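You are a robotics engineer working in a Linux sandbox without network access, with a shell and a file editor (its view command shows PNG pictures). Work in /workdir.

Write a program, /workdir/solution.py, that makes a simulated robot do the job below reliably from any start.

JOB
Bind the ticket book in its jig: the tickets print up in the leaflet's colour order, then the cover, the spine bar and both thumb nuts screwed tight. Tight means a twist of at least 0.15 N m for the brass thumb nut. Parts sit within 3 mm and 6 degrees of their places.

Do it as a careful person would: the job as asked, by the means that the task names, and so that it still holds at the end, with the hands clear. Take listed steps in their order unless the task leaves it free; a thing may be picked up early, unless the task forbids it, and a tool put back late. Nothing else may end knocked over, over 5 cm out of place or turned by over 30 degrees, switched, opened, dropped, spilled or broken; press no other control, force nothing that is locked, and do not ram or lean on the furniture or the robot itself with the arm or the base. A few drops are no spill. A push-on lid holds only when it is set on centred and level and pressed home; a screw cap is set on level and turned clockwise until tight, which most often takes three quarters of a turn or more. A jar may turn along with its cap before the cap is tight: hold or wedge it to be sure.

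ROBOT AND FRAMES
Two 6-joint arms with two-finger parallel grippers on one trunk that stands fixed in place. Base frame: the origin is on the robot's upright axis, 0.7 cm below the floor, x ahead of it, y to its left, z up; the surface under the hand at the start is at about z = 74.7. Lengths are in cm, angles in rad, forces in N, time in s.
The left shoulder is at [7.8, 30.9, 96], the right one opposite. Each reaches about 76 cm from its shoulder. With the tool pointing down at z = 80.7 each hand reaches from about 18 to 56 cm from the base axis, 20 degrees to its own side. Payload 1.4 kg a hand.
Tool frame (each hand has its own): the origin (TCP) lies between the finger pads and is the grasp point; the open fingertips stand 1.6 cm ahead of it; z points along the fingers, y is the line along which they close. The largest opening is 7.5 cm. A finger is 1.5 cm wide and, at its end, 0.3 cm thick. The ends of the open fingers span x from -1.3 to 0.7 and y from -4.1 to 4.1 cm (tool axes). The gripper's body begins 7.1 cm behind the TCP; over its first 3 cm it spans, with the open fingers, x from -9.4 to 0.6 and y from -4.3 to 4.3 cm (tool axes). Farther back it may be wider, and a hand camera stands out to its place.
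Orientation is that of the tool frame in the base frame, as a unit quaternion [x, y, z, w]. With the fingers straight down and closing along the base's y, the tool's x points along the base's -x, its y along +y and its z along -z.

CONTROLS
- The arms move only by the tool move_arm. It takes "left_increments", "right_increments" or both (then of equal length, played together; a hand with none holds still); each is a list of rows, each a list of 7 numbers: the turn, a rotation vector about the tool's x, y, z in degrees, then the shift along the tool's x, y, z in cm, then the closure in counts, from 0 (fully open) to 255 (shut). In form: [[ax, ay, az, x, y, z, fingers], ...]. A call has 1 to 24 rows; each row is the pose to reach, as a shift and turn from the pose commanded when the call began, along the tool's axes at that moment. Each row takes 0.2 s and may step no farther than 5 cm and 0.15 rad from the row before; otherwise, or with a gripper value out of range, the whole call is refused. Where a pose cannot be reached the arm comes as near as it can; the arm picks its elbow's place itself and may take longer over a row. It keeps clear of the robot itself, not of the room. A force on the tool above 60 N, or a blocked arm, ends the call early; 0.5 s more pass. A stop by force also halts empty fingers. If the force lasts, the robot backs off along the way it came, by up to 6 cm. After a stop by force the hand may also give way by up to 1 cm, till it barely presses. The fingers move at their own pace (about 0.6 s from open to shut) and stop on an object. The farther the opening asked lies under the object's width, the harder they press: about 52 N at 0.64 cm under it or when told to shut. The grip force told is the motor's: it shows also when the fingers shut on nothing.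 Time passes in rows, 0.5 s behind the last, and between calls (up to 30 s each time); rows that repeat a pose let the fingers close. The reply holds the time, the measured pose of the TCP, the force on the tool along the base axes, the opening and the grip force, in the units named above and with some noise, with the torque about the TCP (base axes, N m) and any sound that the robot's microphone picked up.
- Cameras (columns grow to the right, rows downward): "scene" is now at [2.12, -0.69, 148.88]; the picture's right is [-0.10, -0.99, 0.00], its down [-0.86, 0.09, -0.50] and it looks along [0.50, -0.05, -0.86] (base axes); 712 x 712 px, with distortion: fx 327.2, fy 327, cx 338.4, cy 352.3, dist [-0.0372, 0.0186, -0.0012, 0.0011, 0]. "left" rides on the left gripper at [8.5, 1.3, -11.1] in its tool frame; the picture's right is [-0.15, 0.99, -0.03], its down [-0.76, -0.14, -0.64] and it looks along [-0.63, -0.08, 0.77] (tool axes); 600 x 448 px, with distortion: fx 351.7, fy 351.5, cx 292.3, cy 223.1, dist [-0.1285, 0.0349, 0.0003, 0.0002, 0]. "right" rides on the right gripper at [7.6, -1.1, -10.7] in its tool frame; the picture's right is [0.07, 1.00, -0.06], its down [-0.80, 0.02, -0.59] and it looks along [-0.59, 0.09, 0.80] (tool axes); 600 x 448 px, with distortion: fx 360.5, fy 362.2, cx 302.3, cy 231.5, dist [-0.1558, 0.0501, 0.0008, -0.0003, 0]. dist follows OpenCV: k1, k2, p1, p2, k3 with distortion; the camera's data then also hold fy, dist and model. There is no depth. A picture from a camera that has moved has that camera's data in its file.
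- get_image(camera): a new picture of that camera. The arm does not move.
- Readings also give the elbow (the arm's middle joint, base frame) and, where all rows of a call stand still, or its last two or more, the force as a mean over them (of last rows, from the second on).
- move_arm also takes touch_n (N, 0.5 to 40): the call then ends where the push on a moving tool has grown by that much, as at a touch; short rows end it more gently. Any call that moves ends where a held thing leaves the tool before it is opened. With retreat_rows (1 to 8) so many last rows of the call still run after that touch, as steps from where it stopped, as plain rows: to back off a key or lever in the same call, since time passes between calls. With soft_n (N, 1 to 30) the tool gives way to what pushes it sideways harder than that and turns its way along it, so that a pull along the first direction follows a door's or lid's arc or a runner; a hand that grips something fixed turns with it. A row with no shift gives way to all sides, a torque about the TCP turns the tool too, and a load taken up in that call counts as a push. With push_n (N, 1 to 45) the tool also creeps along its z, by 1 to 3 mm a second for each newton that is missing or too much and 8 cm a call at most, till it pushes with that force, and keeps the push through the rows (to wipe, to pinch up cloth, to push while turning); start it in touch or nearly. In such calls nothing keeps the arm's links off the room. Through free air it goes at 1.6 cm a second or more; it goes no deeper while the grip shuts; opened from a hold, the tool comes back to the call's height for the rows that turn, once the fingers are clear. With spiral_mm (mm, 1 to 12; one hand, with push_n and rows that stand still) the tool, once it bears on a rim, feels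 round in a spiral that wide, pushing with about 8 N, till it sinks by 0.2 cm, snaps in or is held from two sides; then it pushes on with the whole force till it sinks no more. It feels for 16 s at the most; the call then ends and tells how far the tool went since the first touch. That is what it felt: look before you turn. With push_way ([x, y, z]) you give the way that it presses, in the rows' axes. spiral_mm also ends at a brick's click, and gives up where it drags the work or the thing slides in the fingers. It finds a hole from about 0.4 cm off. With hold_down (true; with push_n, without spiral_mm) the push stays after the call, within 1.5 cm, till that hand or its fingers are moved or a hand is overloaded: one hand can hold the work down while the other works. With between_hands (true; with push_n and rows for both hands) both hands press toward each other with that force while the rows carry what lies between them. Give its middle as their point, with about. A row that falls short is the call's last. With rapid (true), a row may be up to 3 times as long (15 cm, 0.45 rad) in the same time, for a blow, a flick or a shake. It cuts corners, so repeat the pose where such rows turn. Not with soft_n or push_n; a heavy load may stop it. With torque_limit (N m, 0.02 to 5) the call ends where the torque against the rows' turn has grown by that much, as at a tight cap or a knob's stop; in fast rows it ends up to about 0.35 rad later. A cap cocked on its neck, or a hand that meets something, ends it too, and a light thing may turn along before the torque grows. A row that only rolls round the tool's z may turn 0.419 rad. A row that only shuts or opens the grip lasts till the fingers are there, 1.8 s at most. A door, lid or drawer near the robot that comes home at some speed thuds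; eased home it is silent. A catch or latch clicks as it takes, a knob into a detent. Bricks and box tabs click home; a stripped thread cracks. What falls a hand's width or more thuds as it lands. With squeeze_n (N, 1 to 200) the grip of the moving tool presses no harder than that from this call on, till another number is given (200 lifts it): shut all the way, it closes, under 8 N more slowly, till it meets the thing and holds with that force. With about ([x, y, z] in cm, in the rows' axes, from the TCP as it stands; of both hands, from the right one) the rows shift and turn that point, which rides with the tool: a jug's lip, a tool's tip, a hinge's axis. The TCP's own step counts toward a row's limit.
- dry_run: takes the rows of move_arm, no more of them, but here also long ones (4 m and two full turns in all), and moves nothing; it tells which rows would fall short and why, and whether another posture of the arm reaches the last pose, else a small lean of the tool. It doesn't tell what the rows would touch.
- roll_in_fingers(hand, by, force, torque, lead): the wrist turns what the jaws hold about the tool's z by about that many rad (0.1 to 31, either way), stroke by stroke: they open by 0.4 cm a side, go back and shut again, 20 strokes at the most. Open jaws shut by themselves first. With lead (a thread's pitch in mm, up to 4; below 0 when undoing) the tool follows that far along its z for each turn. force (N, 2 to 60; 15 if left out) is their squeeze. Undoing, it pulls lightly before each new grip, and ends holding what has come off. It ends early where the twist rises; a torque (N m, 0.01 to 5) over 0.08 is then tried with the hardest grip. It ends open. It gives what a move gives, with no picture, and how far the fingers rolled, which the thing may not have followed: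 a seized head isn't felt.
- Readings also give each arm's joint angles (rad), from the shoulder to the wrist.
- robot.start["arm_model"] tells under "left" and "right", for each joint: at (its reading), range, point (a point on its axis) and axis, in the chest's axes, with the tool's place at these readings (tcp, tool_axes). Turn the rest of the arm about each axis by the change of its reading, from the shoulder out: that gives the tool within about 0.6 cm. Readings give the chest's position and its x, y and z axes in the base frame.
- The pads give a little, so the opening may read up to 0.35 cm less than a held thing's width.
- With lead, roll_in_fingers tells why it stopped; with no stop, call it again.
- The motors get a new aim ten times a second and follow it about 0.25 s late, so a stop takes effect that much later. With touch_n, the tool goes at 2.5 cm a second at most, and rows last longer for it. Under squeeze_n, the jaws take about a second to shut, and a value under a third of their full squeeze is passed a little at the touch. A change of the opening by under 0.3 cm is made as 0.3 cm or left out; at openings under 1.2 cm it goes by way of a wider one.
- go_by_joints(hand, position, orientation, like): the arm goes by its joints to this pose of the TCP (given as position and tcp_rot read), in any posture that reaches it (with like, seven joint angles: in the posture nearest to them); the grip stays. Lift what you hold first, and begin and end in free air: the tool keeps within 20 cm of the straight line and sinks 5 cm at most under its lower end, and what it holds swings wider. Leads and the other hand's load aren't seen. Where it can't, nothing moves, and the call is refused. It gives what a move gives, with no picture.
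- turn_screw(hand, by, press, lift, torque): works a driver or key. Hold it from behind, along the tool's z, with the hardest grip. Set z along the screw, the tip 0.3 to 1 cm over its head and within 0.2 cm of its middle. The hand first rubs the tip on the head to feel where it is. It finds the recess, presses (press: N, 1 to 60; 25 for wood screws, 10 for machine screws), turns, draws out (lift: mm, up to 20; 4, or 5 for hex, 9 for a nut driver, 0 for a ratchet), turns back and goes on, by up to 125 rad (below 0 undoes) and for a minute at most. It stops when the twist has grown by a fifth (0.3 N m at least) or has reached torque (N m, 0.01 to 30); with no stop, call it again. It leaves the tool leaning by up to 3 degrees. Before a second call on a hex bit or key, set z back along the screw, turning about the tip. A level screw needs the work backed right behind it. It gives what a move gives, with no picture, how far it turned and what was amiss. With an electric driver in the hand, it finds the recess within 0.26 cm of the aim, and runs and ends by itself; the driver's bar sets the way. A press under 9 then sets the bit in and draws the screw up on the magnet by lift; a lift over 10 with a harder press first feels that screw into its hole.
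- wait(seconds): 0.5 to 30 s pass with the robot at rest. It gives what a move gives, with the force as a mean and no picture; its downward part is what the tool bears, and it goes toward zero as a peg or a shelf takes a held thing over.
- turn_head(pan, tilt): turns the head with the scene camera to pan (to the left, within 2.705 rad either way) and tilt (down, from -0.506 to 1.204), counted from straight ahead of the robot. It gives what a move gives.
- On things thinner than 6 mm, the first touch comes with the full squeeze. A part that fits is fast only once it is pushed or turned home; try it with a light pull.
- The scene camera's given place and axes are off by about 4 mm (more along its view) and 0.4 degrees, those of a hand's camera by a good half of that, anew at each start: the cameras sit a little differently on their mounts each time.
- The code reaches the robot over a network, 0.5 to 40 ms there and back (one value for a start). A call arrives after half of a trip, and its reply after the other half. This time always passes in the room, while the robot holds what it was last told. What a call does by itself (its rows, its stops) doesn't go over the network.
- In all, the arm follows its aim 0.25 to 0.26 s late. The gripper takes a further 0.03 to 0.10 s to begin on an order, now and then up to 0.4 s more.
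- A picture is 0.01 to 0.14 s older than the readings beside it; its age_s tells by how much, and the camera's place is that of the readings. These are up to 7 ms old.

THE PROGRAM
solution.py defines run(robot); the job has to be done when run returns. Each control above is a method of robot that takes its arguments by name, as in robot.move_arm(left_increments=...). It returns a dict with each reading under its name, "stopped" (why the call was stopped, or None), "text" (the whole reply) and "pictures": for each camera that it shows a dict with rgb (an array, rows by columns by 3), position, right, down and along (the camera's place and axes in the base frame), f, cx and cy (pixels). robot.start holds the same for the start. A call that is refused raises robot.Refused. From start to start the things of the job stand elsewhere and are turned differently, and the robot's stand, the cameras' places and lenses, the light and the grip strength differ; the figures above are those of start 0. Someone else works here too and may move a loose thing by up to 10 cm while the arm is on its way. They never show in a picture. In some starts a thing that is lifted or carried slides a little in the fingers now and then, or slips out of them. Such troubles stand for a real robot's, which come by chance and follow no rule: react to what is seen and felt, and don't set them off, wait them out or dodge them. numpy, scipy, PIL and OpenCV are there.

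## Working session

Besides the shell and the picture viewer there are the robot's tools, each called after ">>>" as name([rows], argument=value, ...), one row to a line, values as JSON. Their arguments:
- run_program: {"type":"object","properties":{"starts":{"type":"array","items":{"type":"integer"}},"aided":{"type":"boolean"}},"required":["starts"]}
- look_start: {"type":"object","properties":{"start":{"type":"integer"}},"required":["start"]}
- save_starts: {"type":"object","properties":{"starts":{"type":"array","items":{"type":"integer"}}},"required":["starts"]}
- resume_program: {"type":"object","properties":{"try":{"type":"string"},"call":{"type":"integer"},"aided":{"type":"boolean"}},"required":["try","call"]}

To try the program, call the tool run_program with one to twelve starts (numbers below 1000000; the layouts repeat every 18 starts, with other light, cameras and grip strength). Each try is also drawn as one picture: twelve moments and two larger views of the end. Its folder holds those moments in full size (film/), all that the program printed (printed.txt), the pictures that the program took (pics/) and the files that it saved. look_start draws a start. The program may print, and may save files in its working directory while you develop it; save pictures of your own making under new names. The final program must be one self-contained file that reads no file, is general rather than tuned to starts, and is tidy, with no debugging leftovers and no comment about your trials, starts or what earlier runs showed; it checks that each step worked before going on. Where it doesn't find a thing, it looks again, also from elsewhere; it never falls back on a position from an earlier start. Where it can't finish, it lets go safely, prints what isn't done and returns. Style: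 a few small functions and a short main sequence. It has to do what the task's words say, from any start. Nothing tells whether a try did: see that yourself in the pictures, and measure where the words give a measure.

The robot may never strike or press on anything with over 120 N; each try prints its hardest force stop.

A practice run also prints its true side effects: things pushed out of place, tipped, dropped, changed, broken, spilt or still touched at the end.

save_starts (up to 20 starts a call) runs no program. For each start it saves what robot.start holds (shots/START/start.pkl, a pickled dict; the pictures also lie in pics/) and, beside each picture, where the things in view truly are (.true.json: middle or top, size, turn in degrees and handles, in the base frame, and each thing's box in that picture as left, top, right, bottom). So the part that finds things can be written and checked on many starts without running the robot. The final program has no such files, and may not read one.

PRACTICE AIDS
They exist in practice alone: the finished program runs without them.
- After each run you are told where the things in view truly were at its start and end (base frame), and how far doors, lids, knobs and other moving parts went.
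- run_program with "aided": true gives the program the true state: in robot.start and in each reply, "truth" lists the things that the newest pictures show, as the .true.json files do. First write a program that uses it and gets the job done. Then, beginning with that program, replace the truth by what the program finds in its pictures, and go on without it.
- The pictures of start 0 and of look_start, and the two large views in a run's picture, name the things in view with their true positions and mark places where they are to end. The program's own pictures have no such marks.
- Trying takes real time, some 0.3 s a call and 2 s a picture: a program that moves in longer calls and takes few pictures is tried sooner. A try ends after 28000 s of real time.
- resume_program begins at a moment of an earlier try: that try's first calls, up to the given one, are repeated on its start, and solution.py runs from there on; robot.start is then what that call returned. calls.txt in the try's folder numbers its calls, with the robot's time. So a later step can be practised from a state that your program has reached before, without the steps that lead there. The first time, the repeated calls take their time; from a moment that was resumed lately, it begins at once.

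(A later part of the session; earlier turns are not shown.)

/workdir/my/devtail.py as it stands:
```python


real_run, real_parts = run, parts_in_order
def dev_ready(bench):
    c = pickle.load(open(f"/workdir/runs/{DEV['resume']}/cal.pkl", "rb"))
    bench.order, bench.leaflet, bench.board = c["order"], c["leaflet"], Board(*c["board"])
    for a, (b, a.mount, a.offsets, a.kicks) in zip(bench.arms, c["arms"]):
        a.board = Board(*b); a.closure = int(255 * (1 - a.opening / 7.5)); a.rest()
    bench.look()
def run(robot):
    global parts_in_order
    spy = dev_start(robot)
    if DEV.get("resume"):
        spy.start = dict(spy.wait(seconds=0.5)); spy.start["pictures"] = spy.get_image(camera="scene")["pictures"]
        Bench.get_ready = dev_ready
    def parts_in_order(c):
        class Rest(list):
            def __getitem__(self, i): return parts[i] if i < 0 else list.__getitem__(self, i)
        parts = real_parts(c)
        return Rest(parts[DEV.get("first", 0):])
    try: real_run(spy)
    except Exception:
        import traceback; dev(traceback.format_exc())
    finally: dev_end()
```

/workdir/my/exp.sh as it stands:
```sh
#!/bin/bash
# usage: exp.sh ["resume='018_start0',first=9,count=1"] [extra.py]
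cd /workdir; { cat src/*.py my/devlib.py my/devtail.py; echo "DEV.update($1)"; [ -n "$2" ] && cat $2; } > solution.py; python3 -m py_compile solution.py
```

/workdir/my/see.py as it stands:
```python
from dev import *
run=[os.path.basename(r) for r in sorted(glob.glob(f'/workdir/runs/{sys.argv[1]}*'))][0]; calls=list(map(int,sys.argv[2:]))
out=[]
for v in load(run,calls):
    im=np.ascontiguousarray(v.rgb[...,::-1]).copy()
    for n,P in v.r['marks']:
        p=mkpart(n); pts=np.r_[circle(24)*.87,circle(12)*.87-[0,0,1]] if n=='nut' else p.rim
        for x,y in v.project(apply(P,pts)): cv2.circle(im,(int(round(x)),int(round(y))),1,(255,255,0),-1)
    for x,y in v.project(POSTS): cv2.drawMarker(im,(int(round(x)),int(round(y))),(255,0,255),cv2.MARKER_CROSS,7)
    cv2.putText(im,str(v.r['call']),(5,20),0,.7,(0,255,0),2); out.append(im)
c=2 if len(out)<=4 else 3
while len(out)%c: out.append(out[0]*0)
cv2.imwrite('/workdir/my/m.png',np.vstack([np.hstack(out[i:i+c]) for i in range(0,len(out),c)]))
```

```bash
cd /workdir; my/exp.sh "aim=1"; tail -1 solution.py; cat my/sum.sh; cat my/brief.py | head -30
```

```text
DEV.update(aim=1)
#!/bin/bash
# usage: sum.sh RUN [pattern]
cd /workdir; for d in $(ls -d runs/$1_* | sort -t t -k3 -n); do echo "##### $d"; grep -E "${2:-TROUBLE|NOT placed|SHIFTED|UNSETTLED|stopped|resync|Error|real time}" $d/dev.txt | cut -c1-${3:-160}; grep -v "Trying again" $d/printed.txt; done
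import sys,glob,re
for d in sorted(glob.glob(f'/workdir/runs/{sys.argv[1]}_*'),key=lambda d:int(d.split('start')[1])):
    o=f"{d.split('/')[-1]}(L{int(d.split('start')[1])%18}):"; n=0
    for l in open(d+'/dev.txt'):
        w=l.split()
        if len(w)<3: continue
        if w[1]=='turned': n+=1; last=l.split()[-1].strip('[]') or l.split()[-2]; continue
        if n and w[1] in('==','real','TROUBLE'): o+=f' t{n}:{last}'; n=0
        if w[1]=='==': o+=' |'+w[4][:3]
        elif w[1]=='plan': o+=f' {w[4][0]}{w[6].strip(",")}'+('' if 'True' in l else '>')
        elif w[1]=='LANDED': o+=f'#{w[2]}'
        elif w[1]=='TROUBLE': o+=f' T{w[0]}'
        elif w[1]=='view': o+='?'
        elif w[1]=='real': o+=f' || {w[0]} {w[3]}s'
        elif 'Error' in l: o+=' ERR'
    print(o)
```

>>> run_program(starts=[1,2,8,13,16,17,22,24,25,27,29,21], aided=true)

```text
start 1: the program ran to its end; ended at 1298 s after 940 calls; force stops 0; side effects: none; picture: runs/029_start1/film.png
truly, at the start (base frame, cm): red gift ticket middle [31.0, -19.8, 76.3], turned 78.0 degrees; orange gift ticket middle [40.8, -35.6, 76.3], turned -95.0 degrees; yellow gift ticket middle [47.8, 24.7, 76.3], turned -74.0 degrees; green gift ticket middle [29.8, -34.6, 76.3], turned -85.0 degrees; blue gift ticket middle [35.4, 26.1, 76.3], turned -98.0 degrees; purple gift ticket middle [46.1, 10.1, 76.3], turned 96.0 degrees; pink gift ticket middle [34.2, 11.7, 76.3], turned 83.0 degrees; ticket book cover middle [42.9, -21.1, 76.3], turned -90.0 degrees; spine bar middle [22.4, -22.2, 75.8], turned -112.0 degrees; brass thumb nut middle [53.1, 2.5, 75.9], turned 91.0 degrees; brass thumb nut middle [51.5, -8.0, 75.9], turned -148.0 degrees; grey project board middle [36.9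, -4.8, 75.6], turned -96.0 degrees; ticket book back middle [41.7, -5.3, 77.8], turned -96.0 degrees; ticket book leaflet middle [70.1, -7.2, 87.7], turned -105.0 degrees
truly, at the end (base frame, cm): red gift ticket middle [41.8, -5.3, 76.5], turned -97.0 degrees; orange gift ticket middle [41.7, -5.3, 76.7], turned -97.0 degrees; yellow gift ticket middle [41.8, -5.2, 76.9], turned -97.0 degrees; green gift ticket middle [41.8, -5.3, 77.1], turned -97.0 degrees; blue gift ticket middle [41.8, -5.3, 77.3], turned -97.0 degrees; purple gift ticket middle [41.8, -5.2, 77.5], turned -97.0 degrees; pink gift ticket middle [41.8, -5.2, 77.7], turned -97.0 degrees; ticket book cover middle [41.8, -5.2, 77.9], turned -97.0 degrees; spine bar middle [43.6, -5.5, 78.4], turned -97.0 degrees; brass thumb nut middle [43.2, -8.9, 79.3], turned 91.0 degrees; brass thumb nut middle [44.0, -1.9, 79.3], turned -117.0 degrees; grey project board middle [36.9, -4.7, 75.6], turned -96.0 degrees; ticket book back middle [41.7, -5.2, 77.8], turned -96.0 degrees

start 2: the program ran to its end; ended at 1334 s after 1009 calls; force stops 0; side effects: none; picture: runs/029_start2/film.png
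truly, at the start (base frame, cm): red gift ticket middle [38.2, -22.6, 76.5], turned -90.0 degrees; orange gift ticket middle [39.1, -8.7, 76.5], turned 88.0 degrees; yellow gift ticket middle [54.1, 20.4, 76.5], turned 91.0 degrees; green gift ticket middle [50.7, -9.9, 76.5], turned -102.0 degrees; blue gift ticket middle [48.9, -23.6, 76.5], turned 99.0 degrees; purple gift ticket middle [43.9, 36.7, 76.5], turned -115.0 degrees; pink gift ticket middle [55.6, 35.5, 76.5], turned -102.0 degrees; ticket book cover middle [42.6, 21.9, 76.5], turned -89.0 degrees; spine bar middle [55.6, -11.3, 76.0], turned 76.0 degrees; brass thumb nut middle [39.3, 39.7, 76.1], turned 95.0 degrees; brass thumb nut middle [29.3, -28.6, 76.1], turned 120.0 degrees; grey project board middle [45.2, 6.2, 75.9], turned -96.0 degrees; ticket book back middle [50.0, 5.7, 78.0], turned -96.0 degrees
truly, at the end (base frame, cm): red gift ticket middle [50.0, 5.8, 76.7], turned -97.0 degrees; orange gift ticket middle [50.0, 5.8, 76.9], turned -96.0 degrees; yellow gift ticket middle [49.9, 5.8, 77.1], turned -96.0 degrees; green gift ticket middle [50.0, 5.8, 77.3], turned -96.0 degrees; blue gift ticket middle [49.9, 5.8, 77.5], turned -96.0 degrees; purple gift ticket middle [50.0, 5.8, 77.7], turned -96.0 degrees; pink gift ticket middle [50.0, 5.8, 77.8], turned -96.0 degrees; ticket book cover middle [50.0, 5.8, 78.1], turned -96.0 degrees; spine bar middle [51.7, 5.6, 78.5], turned 84.0 degrees; brass thumb nut middle [52.2, 9.0, 79.4], turned 44.0 degrees; brass thumb nut middle [51.4, 2.1, 79.4], turned -15.0 degrees

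start 8: the program ran to its end; ended at 1630 s after 1220 calls; force stops 0; side effects: none; picture: runs/029_start8/film.png
truly, at the start (base frame, cm): red gift ticket middle [48.3, 30.5, 74.8], turned -104.0 degrees; orange gift ticket middle [37.8, 14.7, 74.8], turned -110.0 degrees; yellow gift ticket middle [36.7, 29.6, 74.8], turned -73.0 degrees; green gift ticket middle [50.9, -14.6, 74.8], turned -72.0 degrees; blue gift ticket middle [39.8, -15.2, 74.8], turned -101.0 degrees; purple gift ticket middle [49.6, 16.2, 74.8], turned 99.0 degrees; pink gift ticket middle [40.3, -30.1, 74.8], turned 73.0 degrees; ticket book cover middle [51.4, -29.6, 74.9], turned -91.0 degrees; spine bar middle [26.3, 5.6, 74.1], turned -69.0 degrees; brass thumb nut middle [29.4, 21.9, 74.4], turned -158.0 degrees; brass thumb nut middle [56.5, -13.0, 74.4], turned 50.0 degrees; grey project board middle [43.0, 0.1, 74.2], turned -87.0 degrees; ticket book back middle [47.8, 0.3, 76.4], turned -87.0 degrees; ticket book leaflet middle [74.2, 9.5, 86.3], turned -86.0 degrees
truly, at the end (base frame, cm): red gift ticket middle [47.8, 0.2, 75.1], turned -87.0 degrees; orange gift ticket middle [47.8, 0.2, 75.2], turned -87.0 degrees; yellow gift ticket middle [47.8, 0.2, 75.4], turned -87.0 degrees; green gift ticket middle [47.8, 0.2, 75.6], turned -87.0 degrees; blue gift ticket middle [47.8, 0.3, 75.8], turned -87.0 degrees; purple gift ticket middle [47.8, 0.3, 76.0], turned -87.0 degrees; pink gift ticket middle [47.8, 0.2, 76.2], turned -87.0 degrees; ticket book cover middle [47.8, 0.3, 76.4], turned -87.0 degrees; spine bar middle [49.6, 0.3, 76.9], turned -87.0 degrees; brass thumb nut middle [49.8, -3.1, 77.8], turned 94.0 degrees; brass thumb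 nut middle [49.4, 3.8, 77.8], turned -10.0 degrees

start 13: the program ran to its end; ended at 923 s after 688 calls; force stops 0; side effects: the hand isn't clear of tbook spine; picture: runs/029_start13/film.png
truly, at the start (base frame, cm): red gift ticket middle [54.7, 24.3, 75.3], turned -109.0 degrees; orange gift ticket middle [35.7, -34.8, 75.3], turned 81.0 degrees; yellow gift ticket middle [49.5, -21.7, 75.3], turned 85.0 degrees; green gift ticket middle [47.5, -37.0, 75.3], turned -82.0 degrees; blue gift ticket middle [43.3, 25.9, 75.3], turned -94.0 degrees; purple gift ticket middle [53.5, 9.6, 75.3], turned 96.0 degrees; pink gift ticket middle [37.8, -20.5, 75.3], turned 105.0 degrees; ticket book cover middle [41.3, 10.9, 75.4], turned -97.0 degrees; spine bar middle [61.1, 4.9, 74.8], turned -87.0 degrees; brass thumb nut middle [31.3, 8.0, 74.9], turned -162.0 degrees; brass thumb nut middle [35.8, -12.8, 74.9], turned -134.0 degrees; grey project board middle [44.0, -5.4, 74.7], turned -97.0 degrees; ticket book back middle [48.9, -6.0, 76.9], turned -97.0 degrees
truly, at the end (base frame, cm): red gift ticket middle [48.9, -6.1, 75.6], turned -97.0 degrees; orange gift ticket middle [48.8, -6.1, 75.8], turned -97.0 degrees; yellow gift ticket middle [49.5, -21.7, 75.3], turned 85.0 degrees; green gift ticket middle [47.5, -37.0, 75.3], turned -82.0 degrees; blue gift ticket middle [43.3, 25.9, 75.3], turned -94.0 degrees; purple gift ticket middle [53.5, 9.6, 75.3], turned 96.0 degrees; pink gift ticket middle [37.8, -20.5, 75.3], turned 105.0 degrees; ticket book cover middle [41.3, 10.9, 75.4], turned -97.0 degrees; spine bar middle [61.1, 4.9, 74.8], turned -87.0 degrees; brass thumb nut middle [31.3, 8.0, 74.9], turned -162.0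 degrees; brass thumb nut middle [35.8, -12.8, 74.9], turned -134.0 degrees; ticket book back middle [48.9, -6.1, 76.9], turned -97.0 degrees; ticket book leaflet middle [76.1, -12.1, 86.7], turned -95.0 degrees; grey project board middle [44.0, -5.4, 74.7], turned -97.0 degrees
Trying again: the orange is nowhere to be seen.
Trying again: the orange doesn't lie as it did.
Trying again: the orange is nowhere to be seen.
Trying again: the orange doesn't lie as it did.
Trying again: the orange is nowhere to be seen.
Trying again: the orange doesn't lie as it did.

start 16: the program ran to its end; ended at 1357 s after 996 calls; force stops 0; side effects: none; picture: runs/029_start16/film.png
truly, at the start (base frame, cm): red gift ticket middle [40.8, -37.3, 74.9], turned -108.0 degrees; orange gift ticket middle [41.8, 6.5, 74.9], turned -79.0 degrees; yellow gift ticket middle [51.7, -23.8, 74.9], turned 91.0 degrees; green gift ticket middle [52.1, 6.5, 74.9], turned -73.0 degrees; blue gift ticket middle [52.9, 20.3, 74.9], turned -104.0 degrees; purple gift ticket middle [41.1, 20.4, 74.9], turned 106.0 degrees; pink gift ticket middle [40.8, -23.4, 74.9], turned -100.0 degrees; ticket book cover middle [51.4, -37.0, 75.0], turned -106.0 degrees; spine bar middle [40.4, -13.1, 74.5], turned -174.0 degrees; brass thumb nut middle [41.3, -9.4, 74.6], turned -86.0 degrees; brass thumb nut middle [58.5, -1.1, 74.6], turned -174.0 degrees; grey project board middle [45.2, -8.4, 74.3], turned -91.0 degrees; ticket book back middle [49.9, -8.4, 76.4], turned -91.0 degrees
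truly, at the end (base frame, cm): red gift ticket middle [49.9, -8.4, 75.2], turned -91.0 degrees; orange gift ticket middle [49.9, -8.4, 75.3], turned -91.0 degrees; yellow gift ticket middle [49.9, -8.4, 75.5], turned -91.0 degrees; green gift ticket middle [49.9, -8.3, 75.7], turned -92.0 degrees; blue gift ticket middle [49.9, -8.4, 75.9], turned -91.0 degrees; purple gift ticket middle [49.9, -8.4, 76.1], turned -91.0 degrees; pink gift ticket middle [49.9, -8.4, 76.3], turned -91.0 degrees; ticket book cover middle [49.9, -8.3, 76.5], turned -92.0 degrees; spine bar middle [51.7, -8.4, 77.0], turned 88.0 degrees; brass thumb nut middle [51.8, -5.1, 77.8], turned 5.0 degrees; brass thumb nut middle [51.6, -11.8, 77.8], turned -155.0 degrees
Trying again: the nut doesn't lie as it did.

start 17: the program ran to its end; ended at 725 s after 604 calls; force stops 0; side effects: none; picture: runs/029_start17/film.png
truly, at the start (base frame, cm): red gift ticket middle [37.7, -7.2, 75.7], turned -103.0 degrees; orange gift ticket middle [36.5, -21.8, 75.7], turned 95.0 degrees; yellow gift ticket middle [40.1, 24.0, 75.7], turned 89.0 degrees; green gift ticket middle [49.6, -8.4, 75.7], turned 85.0 degrees; blue gift ticket middle [52.2, 23.4, 75.7], turned 99.0 degrees; purple gift ticket middle [48.6, -23.4, 75.7], turned -98.0 degrees; pink gift ticket middle [53.3, 38.3, 75.7], turned 65.0 degrees; ticket book cover middle [41.5, 39.1, 75.8], turned -89.0 degrees; spine bar middle [28.4, 8.3, 75.3], turned -103.0 degrees; brass thumb nut middle [54.0, 15.1, 75.3], turned 17.0 degrees; brass thumb nut middle [28.7, -22.2, 75.3], turned 159.0 degrees; grey project board middle [43.7, 8.0, 75.1], turned -94.0 degrees; ticket book back middle [48.6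, 7.6, 77.3], turned -94.0 degrees
truly, at the end (base frame, cm): red gift ticket middle [48.5, 7.7, 76.0], turned -94.0 degrees; orange gift ticket middle [48.6, 7.6, 76.2], turned -94.0 degrees; yellow gift ticket middle [48.6, 7.6, 76.3], turned -94.0 degrees; green gift ticket middle [48.5, 7.6, 76.5], turned -94.0 degrees; purple gift ticket middle [48.6, 7.5, 76.9], turned -94.0 degrees; ticket book cover middle [48.6, 7.7, 77.3], turned -95.0 degrees; spine bar middle [50.4, 7.4, 77.8], turned 86.0 degrees; brass thumb nut middle [54.0, 15.1, 75.3], turned 17.0 degrees; brass thumb nut middle [28.7, -22.2, 75.3], turned 159.0 degrees; grey project board middle [43.7, 8.0, 75.1], turned -94.0 degrees; ticket book back middle [48.6, 7.6, 77.3], turned -94.0 degrees; ticket book leaflet middle [75.2, 5.4, 87.1], turned -98.0 degrees
Trying again: the nut doesn't lie as it did.
Trying again: the nut doesn't lie as it did.
Trying again: the nut doesn't lie as it did.
Trying again: the nut doesn't lie as it did.
Trying again: the nut doesn't lie as it did.
Trying again: the nut doesn't lie as it did.

start 22: the program ran to its end; ended at 1376 s after 1073 calls; force stops 0; side effects: none; picture: runs/029_start22/film.png
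truly, at the start (base frame, cm): red gift ticket middle [52.0, 6.8, 75.4], turned 72.0 degrees; orange gift ticket middle [41.9, 22.2, 75.4], turned 74.0 degrees; yellow gift ticket middle [52.9, 21.3, 75.4], turned 103.0 degrees; green gift ticket middle [48.9, -25.4, 75.4], turned -91.0 degrees; blue gift ticket middle [40.6, 7.2, 75.4], turned -92.0 degrees; purple gift ticket middle [35.7, -38.7, 75.4], turned -92.0 degrees; pink gift ticket middle [36.9, -23.3, 75.4], turned -106.0 degrees; ticket book cover middle [47.9, -39.8, 75.4], turned -99.0 degrees; spine bar middle [55.6, -26.4, 74.9], turned -87.0 degrees; brass thumb nut middle [45.3, 5.5, 75.0], turned -42.0 degrees; brass thumb nut middle [30.1, -17.0, 75.0], turned 81.0 degrees; grey project board middle [43.1, -8.5, 74.7], turned -96.0 degrees; ticket book back middle [48.0, -9.0, 77.0], turned -96.0 degrees
truly, at the end (base frame, cm): red gift ticket middle [48.0, -8.9, 75.6], turned -96.0 degrees; orange gift ticket middle [48.0, -8.9, 75.8], turned -96.0 degrees; yellow gift ticket middle [48.0, -9.0, 76.0], turned -96.0 degrees; green gift ticket middle [48.0, -9.0, 76.2], turned -96.0 degrees; blue gift ticket middle [48.1, -8.9, 76.4], turned -96.0 degrees; purple gift ticket middle [48.0, -8.9, 76.6], turned -96.0 degrees; pink gift ticket middle [48.1, -9.0, 76.8], turned -96.0 degrees; ticket book cover middle [48.1, -9.0, 77.0], turned -96.0 degrees; spine bar middle [49.9, -9.1, 77.5], turned -96.0 degrees; brass thumb nut middle [49.5, -12.7, 78.4], turned -147.0 degrees; brass thumb nut middle [50.2, -5.7, 78.4], turned 140.0 degrees
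Trying again: stopped in row 24 (left hand): the held thing left the tool; the commanded pose is now the measured one.
Trying again: stopped in row 8 (right hand): the held thing left the tool; the commanded pose is now the measured one.

start 24: the program ran to its end; ended at 1460 s after 1168 calls; force stops 0; side effects: none; picture: runs/029_start24/film.png
truly, at the start (base frame, cm): red gift ticket middle [54.9, 35.4, 76.6], turned 85.0 degrees; orange gift ticket middle [42.7, 19.9, 76.6], turned 81.0 degrees; yellow gift ticket middle [45.0, -26.2, 76.7], turned 109.0 degrees; green gift ticket middle [44.2, -11.3, 76.7], turned 96.0 degrees; blue gift ticket middle [42.7, 34.3, 76.7], turned -105.0 degrees; purple gift ticket middle [56.8, -26.5, 76.7], turned -102.0 degrees; pink gift ticket middle [55.2, 20.5, 76.7], turned 69.0 degrees; ticket book cover middle [55.7, -10.9, 76.7], turned -107.0 degrees; spine bar middle [35.0, -8.0, 76.2], turned 97.0 degrees; brass thumb nut middle [48.3, -20.3, 76.3], turned -12.0 degrees; brass thumb nut middle [37.7, -25.2, 76.3], turned -167.0 degrees
truly, at the end (base frame, cm): red gift ticket middle [53.1, 4.5, 76.9], turned -89.0 degrees; orange gift ticket middle [53.0, 4.5, 77.1], turned -89.0 degrees; yellow gift ticket middle [53.1, 4.5, 77.3], turned -89.0 degrees; green gift ticket middle [53.1, 4.5, 77.5], turned -89.0 degrees; blue gift ticket middle [53.1, 4.5, 77.7], turned -89.0 degrees; purple gift ticket middle [53.1, 4.5, 77.9], turned -89.0 degrees; pink gift ticket middle [53.1, 4.5, 78.1], turned -89.0 degrees; ticket book cover middle [53.1, 4.4, 78.3], turned -88.0 degrees; spine bar middle [55.0, 4.4, 78.8], turned 91.0 degrees; brass thumb nut middle [54.9, 8.0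, 79.7], turned -31.0 degrees; brass thumb nut middle [55.0, 0.9, 79.7], turned 111.0 degrees
Trying again: stopped in row 24 (right hand): the held thing left the tool; the commanded pose is now the measured one.
Trying again: the bar doesn't lie as it did.

start 25: the program ran to its end; ended at 1312 s after 1028 calls; force stops 0; side effects: none; picture: runs/029_start25/film.png
truly, at the start (base frame, cm): red gift ticket middle [42.5, -3.6, 74.8], turned 126.0 degrees; orange gift ticket middle [43.7, -18.5, 74.8], turned 104.0 degrees; yellow gift ticket middle [41.2, 25.8, 74.8], turned -66.0 degrees; green gift ticket middle [54.4, -3.9, 74.8], turned 95.0 degrees; blue gift ticket middle [55.1, -17.6, 74.8], turned -91.0 degrees; purple gift ticket middle [40.7, 39.9, 74.8], turned 98.0 degrees; pink gift ticket middle [51.8, 40.8, 74.8], turned 108.0 degrees; ticket book cover middle [52.6, 27.2, 74.9], turned 111.0 degrees; spine bar middle [60.3, 21.9, 74.4], turned -86.0 degrees; brass thumb nut middle [33.3, -12.4, 74.5], turned -58.0 degrees; brass thumb nut middle [61.0, 9.1, 74.5], turned -82.0 degrees; grey project board middle [46.4, 11.3, 74.2], turned -87.0 degrees; ticket book back middle [51.1, 11.5, 76.3], turned -87.0 degrees
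truly, at the end (base frame, cm): red gift ticket middle [51.1, 11.5, 75.1], turned -88.0 degrees; orange gift ticket middle [51.1, 11.4, 75.2], turned -88.0 degrees; yellow gift ticket middle [51.1, 11.5, 75.4], turned -88.0 degrees; green gift ticket middle [51.1, 11.5, 75.6], turned -88.0 degrees; blue gift ticket middle [51.2, 11.4, 75.8], turned -88.0 degrees; purple gift ticket middle [51.1, 11.6, 76.0], turned -88.0 degrees; pink gift ticket middle [51.1, 11.5, 76.2], turned -88.0 degrees; ticket book cover middle [51.1, 11.5, 76.4], turned -88.0 degrees; spine bar middle [52.9, 11.6, 76.9], turned -87.0 degrees; brass thumb nut middle [53.0, 8.2, 77.7], turned 120.0 degrees; brass thumb nut middle [52.8, 15.0, 77.7], turned -134.0 degrees; grey project board middle [46.4, 11.3, 74.2], turned -87.0 degrees

start 27: the program ran to its end; ended at 1532 s after 1192 calls; force stops 0; side effects: none; picture: runs/029_start27/film.png
truly, at the start (base frame, cm): red gift ticket middle [46.9, -14.6, 76.2], turned -82.0 degrees; orange gift ticket middle [36.2, 16.0, 76.2], turned 110.0 degrees; yellow gift ticket middle [35.5, -28.6, 76.2], turned -83.0 degrees; green gift ticket middle [36.6, 30.0, 76.2], turned -125.0 degrees; blue gift ticket middle [48.4, 29.5, 76.2], turned 65.0 degrees; purple gift ticket middle [35.8, -14.4, 76.2], turned 101.0 degrees; pink gift ticket middle [47.1, -28.7, 76.2], turned -85.0 degrees; ticket book cover middle [48.4, 15.3, 76.2], turned 114.0 degrees; spine bar middle [35.0, 1.1, 75.7], turned 68.0 degrees; brass thumb nut middle [26.9, -1.8, 75.8], turned 122.0 degrees; brass thumb nut middle [24.8, 4.6, 75.2], turned 61.0 degrees; grey project board middle [40.7, 0.6, 75.5], turned -91.0 degrees; ticket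 book back middle [45.4, 0.5, 77.7], turned -91.0 degrees
truly, at the end (base frame, cm): red gift ticket middle [45.4, 0.5, 76.4], turned -91.0 degrees; orange gift ticket middle [45.3, 0.5, 76.6], turned -91.0 degrees; yellow gift ticket middle [45.3, 0.5, 76.8], turned -91.0 degrees; green gift ticket middle [45.3, 0.6, 76.9], turned -92.0 degrees; blue gift ticket middle [45.3, 0.5, 77.1], turned -92.0 degrees; purple gift ticket middle [45.3, 0.6, 77.3], turned -92.0 degrees; pink gift ticket middle [45.3, 0.5, 77.5], turned -91.0 degrees; ticket book cover middle [45.3, 0.6, 77.7], turned -91.0 degrees; spine bar middle [47.1, 0.6, 78.2], turned 89.0 degrees; brass thumb nut middle [47.1, -2.9, 79.0], turned 62.0 degrees; brass thumb nut middle [47.2, 3.9, 79.0], turned 14.0 degrees
Trying again: stopped in row 10 (right hand): the held thing left the tool; the commanded pose is now the measured one.

start 29: the program ran to its end; ended at 1783 s after 1366 calls; force stops 0; side effects: none; picture: runs/029_start29/film.png
truly, at the start (base frame, cm): red gift ticket middle [43.1, -40.1, 75.9], turned -116.0 degrees; orange gift ticket middle [44.5, -26.2, 75.9], turned 85.0 degrees; yellow gift ticket middle [55.5, -26.7, 75.9], turned 85.0 degrees; green gift ticket middle [48.0, 19.9, 75.9], turned -81.0 degrees; blue gift ticket middle [46.6, 5.9, 75.9], turned 79.0 degrees; purple gift ticket middle [59.5, 18.7, 75.9], turned 72.0 degrees; pink gift ticket middle [54.5, -41.4, 75.9], turned 113.0 degrees; ticket book cover middle [58.6, 4.7, 76.0], turned 87.0 degrees; spine bar middle [36.7, -23.6, 75.4], turned 84.0 degrees; brass thumb nut middle [50.4, -1.2, 75.5], turned -125.0 degrees; brass thumb nut middle [65.6, -6.2, 75.5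], turned -76.0 degrees; grey project board middle [49.9, -10.5, 75.3], turned -95.0 degrees; ticket book back middle [54.8, -10.9, 77.5], turned -95.0 degrees
truly, at the end (base frame, cm): red gift ticket middle [54.8, -10.9, 76.2], turned -95.0 degrees; orange gift ticket middle [54.7, -11.0, 76.4], turned -96.0 degrees; yellow gift ticket middle [54.8, -10.9, 76.5], turned -96.0 degrees; green gift ticket middle [54.8, -10.9, 76.7], turned -96.0 degrees; blue gift ticket middle [54.8, -11.0, 76.9], turned -96.0 degrees; purple gift ticket middle [54.8, -10.9, 77.1], turned -95.0 degrees; pink gift ticket middle [54.8, -10.9, 77.3], turned -96.0 degrees; ticket book cover middle [54.8, -10.8, 77.5], turned -95.0 degrees; spine bar middle [56.6, -11.0, 78.0], turned -95.0 degrees; brass thumb nut middle [56.9, -7.6, 78.9], turned 2.0 degrees; brass thumb nut middle [56.3, -14.6, 78.9], turned -6.0 degrees
Trying again: stopped in row 7 (left hand): the held thing left the tool; the commanded pose is now the measured one.
Trying again: the purple isn't between the fingers.
Trying again: stopped in row 2 (right hand): the held thing left the tool; the commanded pose is now the measured one.

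start 21: the program ran to its end; ended at 1597 s after 1240 calls; force stops 0; side effects: none; picture: runs/029_start21/film.png
truly, at the start (base frame, cm): red gift ticket middle [58.5, -25.8, 75.3], turned 73.0 degrees; orange gift ticket middle [59.8, -11.0, 75.3], turned -104.0 degrees; yellow gift ticket middle [48.2, -25.2, 75.3], turned 95.0 degrees; green gift ticket middle [61.3, 32.8, 75.3], turned 99.0 degrees; blue gift ticket middle [61.1, 18.9, 75.3], turned 80.0 degrees; purple gift ticket middle [49.7, 33.1, 75.3], turned -125.0 degrees; pink gift ticket middle [49.2, 19.5, 75.3], turned 86.0 degrees; ticket book cover middle [48.6, -11.1, 75.3], turned -79.0 degrees; spine bar middle [54.9, 21.6, 74.8], turned 102.0 degrees; brass thumb nut middle [41.8, -19.7, 74.9], turned -132.0 degrees; brass thumb nut middle [38.4, -2.3, 74.9], turned -165.0 degrees
truly, at the end (base frame, cm): red gift ticket middle [57.7, 3.8, 75.5], turned -92.0 degrees; orange gift ticket middle [57.7, 3.8, 75.7], turned -92.0 degrees; yellow gift ticket middle [57.6, 3.8, 75.9], turned -92.0 degrees; green gift ticket middle [57.6, 3.8, 76.1], turned -92.0 degrees; blue gift ticket middle [57.7, 3.8, 76.3], turned -92.0 degrees; purple gift ticket middle [57.7, 3.9, 76.4], turned -92.0 degrees; pink gift ticket middle [57.7, 3.8, 76.6], turned -92.0 degrees; ticket book cover middle [57.7, 3.8, 76.8], turned -92.0 degrees; spine bar middle [59.5, 3.7, 77.3], turned 88.0 degrees; brass thumb nut middle [59.3, 0.3, 78.2], turned -144.0 degrees; brass thumb nut middle [59.6, 7.2, 78.2], turned 151.0 degrees
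Trying again: the yellow doesn't lie as it did.
```

```bash
cd /workdir; for d in runs/029_*; do echo "== $d $(grep -c STEP $d/dev.txt) steps; $(grep 'real time' $d/dev.txt) landed: $(grep LANDED $d/dev.txt | awk '{printf $3" "}')"; grep "TROUBLE\|Error" $d/dev.txt | cut -c1-140; done
```

```text
== runs/029_start1 11 steps; [940] real time 3560 cpu 57 landed: 0 0 0 0 0 0 0 0 0 0 0 
== runs/029_start13 2 steps; [688] real time 1163 cpu 113 landed: 0 0 
[334] TROUBLE the orange is nowhere to be seen
[352] TROUBLE the orange doesn't lie as it did
[503] TROUBLE the orange is nowhere to be seen
[518] TROUBLE the orange doesn't lie as it did
[671] TROUBLE the orange is nowhere to be seen
[688] TROUBLE the orange doesn't lie as it did
    if DEV["troubles"] >= DEV.get("most", 6): raise SystemError("dev stop: troubles")
SystemError: dev stop: troubles
== runs/029_start16 11 steps; [996] real time 3442 cpu 64 landed: 0 0 0 0 0 0 0 0 0 0 0 
[504] TROUBLE the nut doesn't lie as it did
== runs/029_start17 10 steps; [604] real time 1175 cpu 53 landed: 0 0 0 0 0 0 0 0 0 
[524] TROUBLE the nut doesn't lie as it did
[540] TROUBLE the nut doesn't lie as it did
[556] TROUBLE the nut doesn't lie as it did
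[572] TROUBLE the nut doesn't lie as it did
[588] TROUBLE the nut doesn't lie as it did
[604] TROUBLE the nut doesn't lie as it did
    if DEV["troubles"] >= DEV.get("most", 6): raise SystemError("dev stop: troubles")
SystemError: dev stop: troubles
== runs/029_start2 11 steps; [1009] real time 4054 cpu 58 landed: 0 0 0 0 0 0 0 0 0 0 0 
== runs/029_start21 11 steps; [1240] real time 4576 cpu 75 landed: 0 0 0 0 0 0 0 0 0 0 0 
[251] TROUBLE the yellow doesn't lie as it did
== runs/029_start22 11 steps; [1073] real time 3679 cpu 65 landed: 0 1 0 0 0 0 0 0 0 0 0 
[68] TROUBLE stopped in row 24 (left hand): the held thing left the tool; the commanded pose is now the measured one
[630] TROUBLE stopped in row 8 (right hand): the held thing left the tool; the commanded pose is now the measured one
== runs/029_start24 11 steps; [1168] real time 4348 cpu 63 landed: 0 0 0 0 0 0 0 0 0 0 2 
[337] TROUBLE stopped in row 24 (right hand): the held thing left the tool; the commanded pose is now the measured one
[506] TROUBLE the bar doesn't lie as it did
== runs/029_start25 11 steps; [1028] real time 3165 cpu 61 landed: 0 0 0 0 0 0 0 0 0 0 0 
== runs/029_start27 11 steps; [1192] real time 3797 cpu 118 landed: 0 0 1 0 0 0 0 0 1 0 0 
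[193] TROUBLE stopped in row 10 (right hand): the held thing left the tool; the commanded pose is now the measured one
== runs/029_start29 11 steps; [1366] real time 4580 cpu 79 landed: 0 0 0 0 0 0 0 0 1 0 
[360] TROUBLE stopped in row 7 (left hand): the held thing left the tool; the commanded pose is now the measured one
[400] TROUBLE the purple isn't between the fingers
[465] TROUBLE stopped in row 2 (right hand): the held thing left the tool; the commanded pose is now the measured one
== runs/029_start8 11 steps; [1220] real time 4388 cpu 66 landed: 0 0 0 0 0 0 0 0 0 0 0 
```

```bash
cd /workdir; grep -v aiming runs/029_start13/dev.txt | sed -n 1,60p | cut -c1-230; echo ......; grep -v aiming runs/029_start17/dev.txt | awk '/STEP 9/{f=1} f' | head -24 | cut -c1-200
```

```text
[0] true board [44.   -5.4  74.49 -7.    0.99] 0.99125
[5] leaflet [ 65.29 -10.94  75.47  -5.44  34.44] 0.93 [0.34 0.32 0.29 0.75 0.27 0.86 0.25]
[51] calibrated [43.49 -5.57 74.19 -7.  ] 0.9953 [5, 5] rms 1.07 2.8
[51] == STEP 0 red t 31.1 55.0 real 71
[55]   sighted red (7.25 31.00 0.70 yaw 170.0 tilt 0.0)
[55] plan red 2.7 left (-90, -25, 0, 0, 0) from (7.09 31.08 1.00 yaw -11.8 tilt 0.0) to True
[68]   gripped 5.07 [-0.08  0.05 -0.05  0.3   0.18 -0.07]
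[69]     held (7.04 31.09 0.99 yaw -11.8 tilt 0.2) 1.0 moved [-0.1  -0.01 -0.    0.    0.   -0.03] 5.07
[95]     aim 7 [ 0.04 -0.04  0.27 -0.35 -1.34 -0.04] [0.03 0.02 0.  ]
[97]     depth 0.37 (4.88 0.05 3.90 yaw -0.1 tilt 2.8) [3.0, -1.3, 0.4]
[97]   LANDED 0 [0. 0. 0.]
[98]   lowered 1.87 (5.15 0.03 2.77 yaw 0.1 tilt 2.4) [2.0, -1.0, 1.3]
[102]   seated? (5.06 -0.02 1.29 yaw -0.1 tilt 0.2) 0.82 home (5.00 0.00 1.30 yaw -0.0 tilt 0.0)
[102] == STEP 1 orange t 107.4 55.0 real 178
[108]   sighted orange (-4.50 -30.50 0.70 yaw -0.0 tilt 0.0)
[108] plan orange 0.4 right (90, -5, 0, 0, 0) from (-4.64 -30.40 1.00 yaw 177.7 tilt 0.0) to True
[118]   measured orange [0.78 0.29 1.48 0.9  1.43 1.43 1.43 1.43 0.77 0.87] (-4.65 -30.38 1.00 yaw 177.7 tilt 0.0) True
[119]   gripped 5.1 [ 0.04  0.01 -0.04 -0.43 -0.27  0.3 ]
[120]     held (-4.58 -30.41 1.00 yaw 177.7 tilt 0.0) 0.99 moved [ 0.08 -0.03 -0.    0.   -0.    0.02] 5.1
[126]     held (5.45 -0.95 6.83 yaw -2.2 tilt 10.5) 0.47 moved [ 0.1  -0.09 -0.12 -0.25 -9.8  -1.13] 5.1
[129]     held (5.26 -0.04 4.85 yaw -0.7 tilt 11.8) 0.53 moved [  0.03  -0.13  -0.19  -1.32 -11.21  -0.41] 5.1
[130]   resync [  -2.57   64.14 -105.4    74.39    8.55   -1.34]
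[137]     held (3.87 0.75 4.82 yaw 2.2 tilt 10.0) 0.69 moved [ 0.    0.06  0.24  0.57 10.99  0.41] 5.1
[140]   resync [ -1.95  33.92 -64.61  21.25  -3.2    1.75]
[146]     held (5.10 -0.03 4.74 yaw 0.3 tilt 6.1) 0.62 moved [ 0.01 -0.05  0.11 -0.56 -0.17 -0.02] 5.1
[148]     held (5.04 -0.05 4.48 yaw 0.3 tilt 6.1) 0.69 moved [ 0.    0.01 -0.03  0.22 -0.08  0.03] 5.1
[150]     held (4.97 -0.09 4.49 yaw 0.4 tilt 6.5) 0.69 moved [ 0.    0.03 -0.04  0.26  0.12  0.08] 5.1
[152]     held (4.98 -0.10 3.81 yaw 0.4 tilt 6.8) 0.59 moved [ 0.01  0.05 -0.09  0.72  0.44  0.14] 5.1
[154]     held (5.21 0.05 4.60 yaw 0.3 tilt 5.8) 0.64 moved [-0.   -0.02  0.05 -0.47 -0.23 -0.14] 5.1
[156]     held (5.19 -0.15 4.39 yaw 0.3 tilt 7.8) 0.63 moved [ -0.01  -0.21  -0.16  -2.13 -13.23   0.3 ] 5.1
[158]     held (5.04 -0.11 4.36 yaw -0.3 tilt 7.5) 0.67 moved [ 0.01 -0.01  0.01 -0.07 -0.08  0.  ] 5.1
[160]     held (4.96 -0.26 4.14 yaw -0.3 tilt 8.8) 0.57 moved [ 0.01 -0.09  0.13 -0.72 -1.3   0.07] 5.1
[163]     held (4.95 -0.22 3.30 yaw -0.1 tilt 7.6) 0.56 moved [-0.01  0.11 -0.12  0.55  1.11 -0.07] 5.1
[165]     held (5.05 -0.16 4.24 yaw -0.1 tilt 7.9) 0.63 moved [-0.   -0.01 -0.04  0.12  0.11 -0.  ] 5.1
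[167]     held (4.98 -0.18 4.07 yaw -0.1 tilt 7.9) 0.64 moved [ 0.01 -0.05  0.04 -0.14 -0.12 -0.  ] 5.1
[169]     held (5.02 -0.13 4.12 yaw -0.2 tilt 7.7) 0.64 moved [ 0.   -0.03  0.01 -0.15  0.17 -0.08] 5.1
[170]     aim 15 [ 0.03 -0.1  -0.02 -2.73 -7.31  0.05] [0.04 0.09 0.01]
[172]     held (4.99 -0.14 3.61 yaw -0.1 tilt 7.8) 0.6 moved [ 0.   -0.    0.03 -0.41 -0.06 -0.04] 5.1
[172]     depth 0.36 (4.99 -0.14 3.58 yaw -0.1 tilt 7.6) [-6.6, -3.7, 0.5]
[172]   LANDED 0 [0. 0. 0.]
[173]   lowered 1.43 (4.91 -0.17 2.38 yaw 0.2 tilt 1.8) [0.2, 1.1, -0.7]
[177]   seated? (4.96 -0.35 2.08 yaw 0.1 tilt 4.8) 0.48 home (5.00 0.00 1.50 yaw -0.0 tilt 0.0)
[182]   seated? (4.91 -0.13 1.52 yaw -0.2 tilt 1.2) 0.61 home (5.00 0.00 1.50 yaw -0.0 tilt 0.0)
[185]   sighted orange (6.25 -1.25 0.70 yaw -0.0 tilt 0.0)
[185]   measured orange [0.55 0.61 0.4  0.66 0.43 0.56 0.56 0.63 0.35 0.66 0.73 0.63] (6.04 -1.16 1.15 yaw -179.6 tilt 6.3) 0
[191]   sighted orange (-4.50 16.25 0.70 yaw -0.0 tilt 0.0)
[191]   measured orange [0.56 0.58 0.73 0.76 0.64 0.65 1.14 1.04 0.64 0.65] (-4.77 16.14 1.15 yaw 0.1 tilt 8.1) [array([29.94,  0.55,  0.05]), array([32.69,  0.08,  0.84])]
[202]   sighted orange (16.25 12.25 2.10 yaw 10.0 tilt 0.0)
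[202]   measured orange [0.9  0.73 0.86 0.66 0.87 0.69 0.77 1.19 0.62 0.56] (17.23 13.17 3.77 yaw 4.7 tilt 35.6) [array([30.86,  0.19,  0.19]), array([29.36,  0.22, -0.23])]
[205]   sighted orange (-5.25 10.75 2.10 yaw -0.0 tilt 0.0)
[205]   measured orange [0.26 0.29 0.26 0.42 0.42 0.42 0.33 0.49 0.33 0.36] (-5.11 11.13 4.02 yaw -4.7 tilt 9.7) 0
[208]   sighted orange (-23.50 41.25 2.10 yaw -0.0 tilt 0.0)
[208]   measured orange [0.39 0.2  0.54 0.44 0.51 0.31 0.23 0.39 0.32 0.4 ] (-22.90 41.03 1.00 yaw -0.0 tilt 0.0) 0
[211]   sighted orange (-23.00 33.50 2.10 yaw -0.0 tilt 0.0)
[211]   measured orange [0.55 0.37 0.63 0.43 0.49 0.49 0.58 0.4  0.42 0.15] (-22.77 33.96 1.00 yaw 0.2 tilt 0.0) 0
[216]   sighted orange (6.25 -1.25 0.70 yaw -0.0 tilt 0.0)
[216]   measured orange [ 0.44  0.69  0.58  0.65  0.62  0.67  0.54 -0.36  0.23  0.59  0.47 -0.34] (6.37 -1.18 0.20 yaw -176.1 tilt 0.0) 0
[219]   sighted orange (7.00 -6.25 0.70 yaw 10.0 tilt 0.0)
[219]   measured orange [0.5  0.33 0.41 0.29 0.37 0.41 0.52 0.62 0.34 0.44 0.39 0.41] (5.99 -6.98 2.39 yaw 9.4 tilt 18.4) 0
[227]   sighted orange (-4.50 16.00 0.70 yaw -0.0 tilt 0.0)
......
[507] == STEP 9 nut t 584.2 536.9 real 1047
[513]   sighted nut (-13.00 -31.75 0.70 yaw -0.0 tilt 0.0)
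[516]   nut flat [-12.95 -31.86   1.14] 1.2 free (-12.93 -31.93 1.13 yaw -168.2 tilt 10.5) 1.2
[516] plan nut 1.3 left (90, 25, 0, 0, 0) from (-12.95 -31.86 1.00 yaw 90.0 tilt 0.0) to True
[521]   resync [-237.12  214.59  -84.91 -155.63   72.14 -191.08]
[524]   nut measured [-14.28 -30.74   1.  ] 0.11
[524] TROUBLE the nut doesn't lie as it did
[530]   sighted nut (-13.00 -31.75 0.70 yaw -0.0 tilt 0.0)
[533]   nut flat [-12.94 -31.84   1.12] 1.2 free (-13.00 -31.99 1.06 yaw 160.2 tilt 18.2) 1.2
[533] plan nut 1.3 left (90, 25, 0, 0, 0) from (-12.94 -31.84 1.00 yaw 90.0 tilt 0.0) to True
[537]   resync [-230.85  229.27 -110.01 -145.33   69.48 -187.14]
[540]   nut measured [-14.32 -30.73   1.  ] 0.1
[540] TROUBLE the nut doesn't lie as it did
[546]   sighted nut (-13.00 -31.75 0.70 yaw -0.0 tilt 0.0)
[549]   nut flat [-12.95 -31.84   1.12] 1.2 free (-12.94 -31.82 1.10 yaw 160.2 tilt 2.9) 1.2
[549] plan nut 1.3 left (90, 25, 0, 0, 0) from (-12.95 -31.84 1.00 yaw 90.0 tilt 0.0) to True
[553]   resync [-233.05  216.59  -88.4  -149.12   66.28 -183.14]
[556]   nut measured [-13.58 -30.77   1.  ] 0.1
[556] TROUBLE the nut doesn't lie as it did
[562]   sighted nut (-13.00 -31.75 0.70 yaw -0.0 tilt 0.0)
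[565]   nut flat [-12.95 -31.86   1.14] 1.2 free (-13.00 -31.99 1.02 yaw 155.6 tilt 21.5) 1.2
[565] plan nut 1.3 left (90, 25, 0, 0, 0) from (-12.95 -31.86 1.00 yaw 90.0 tilt 0.0) to True
[569]   resync [-232.7   235.36 -124.26 -142.35   71.19 -186.01]
[572]   nut measured [-14.23 -30.4    1.  ] 0.11
```

```bash
cd /workdir/my; python3 see.py 029_start13 120 126 148 182
```

```text
(no output)
```

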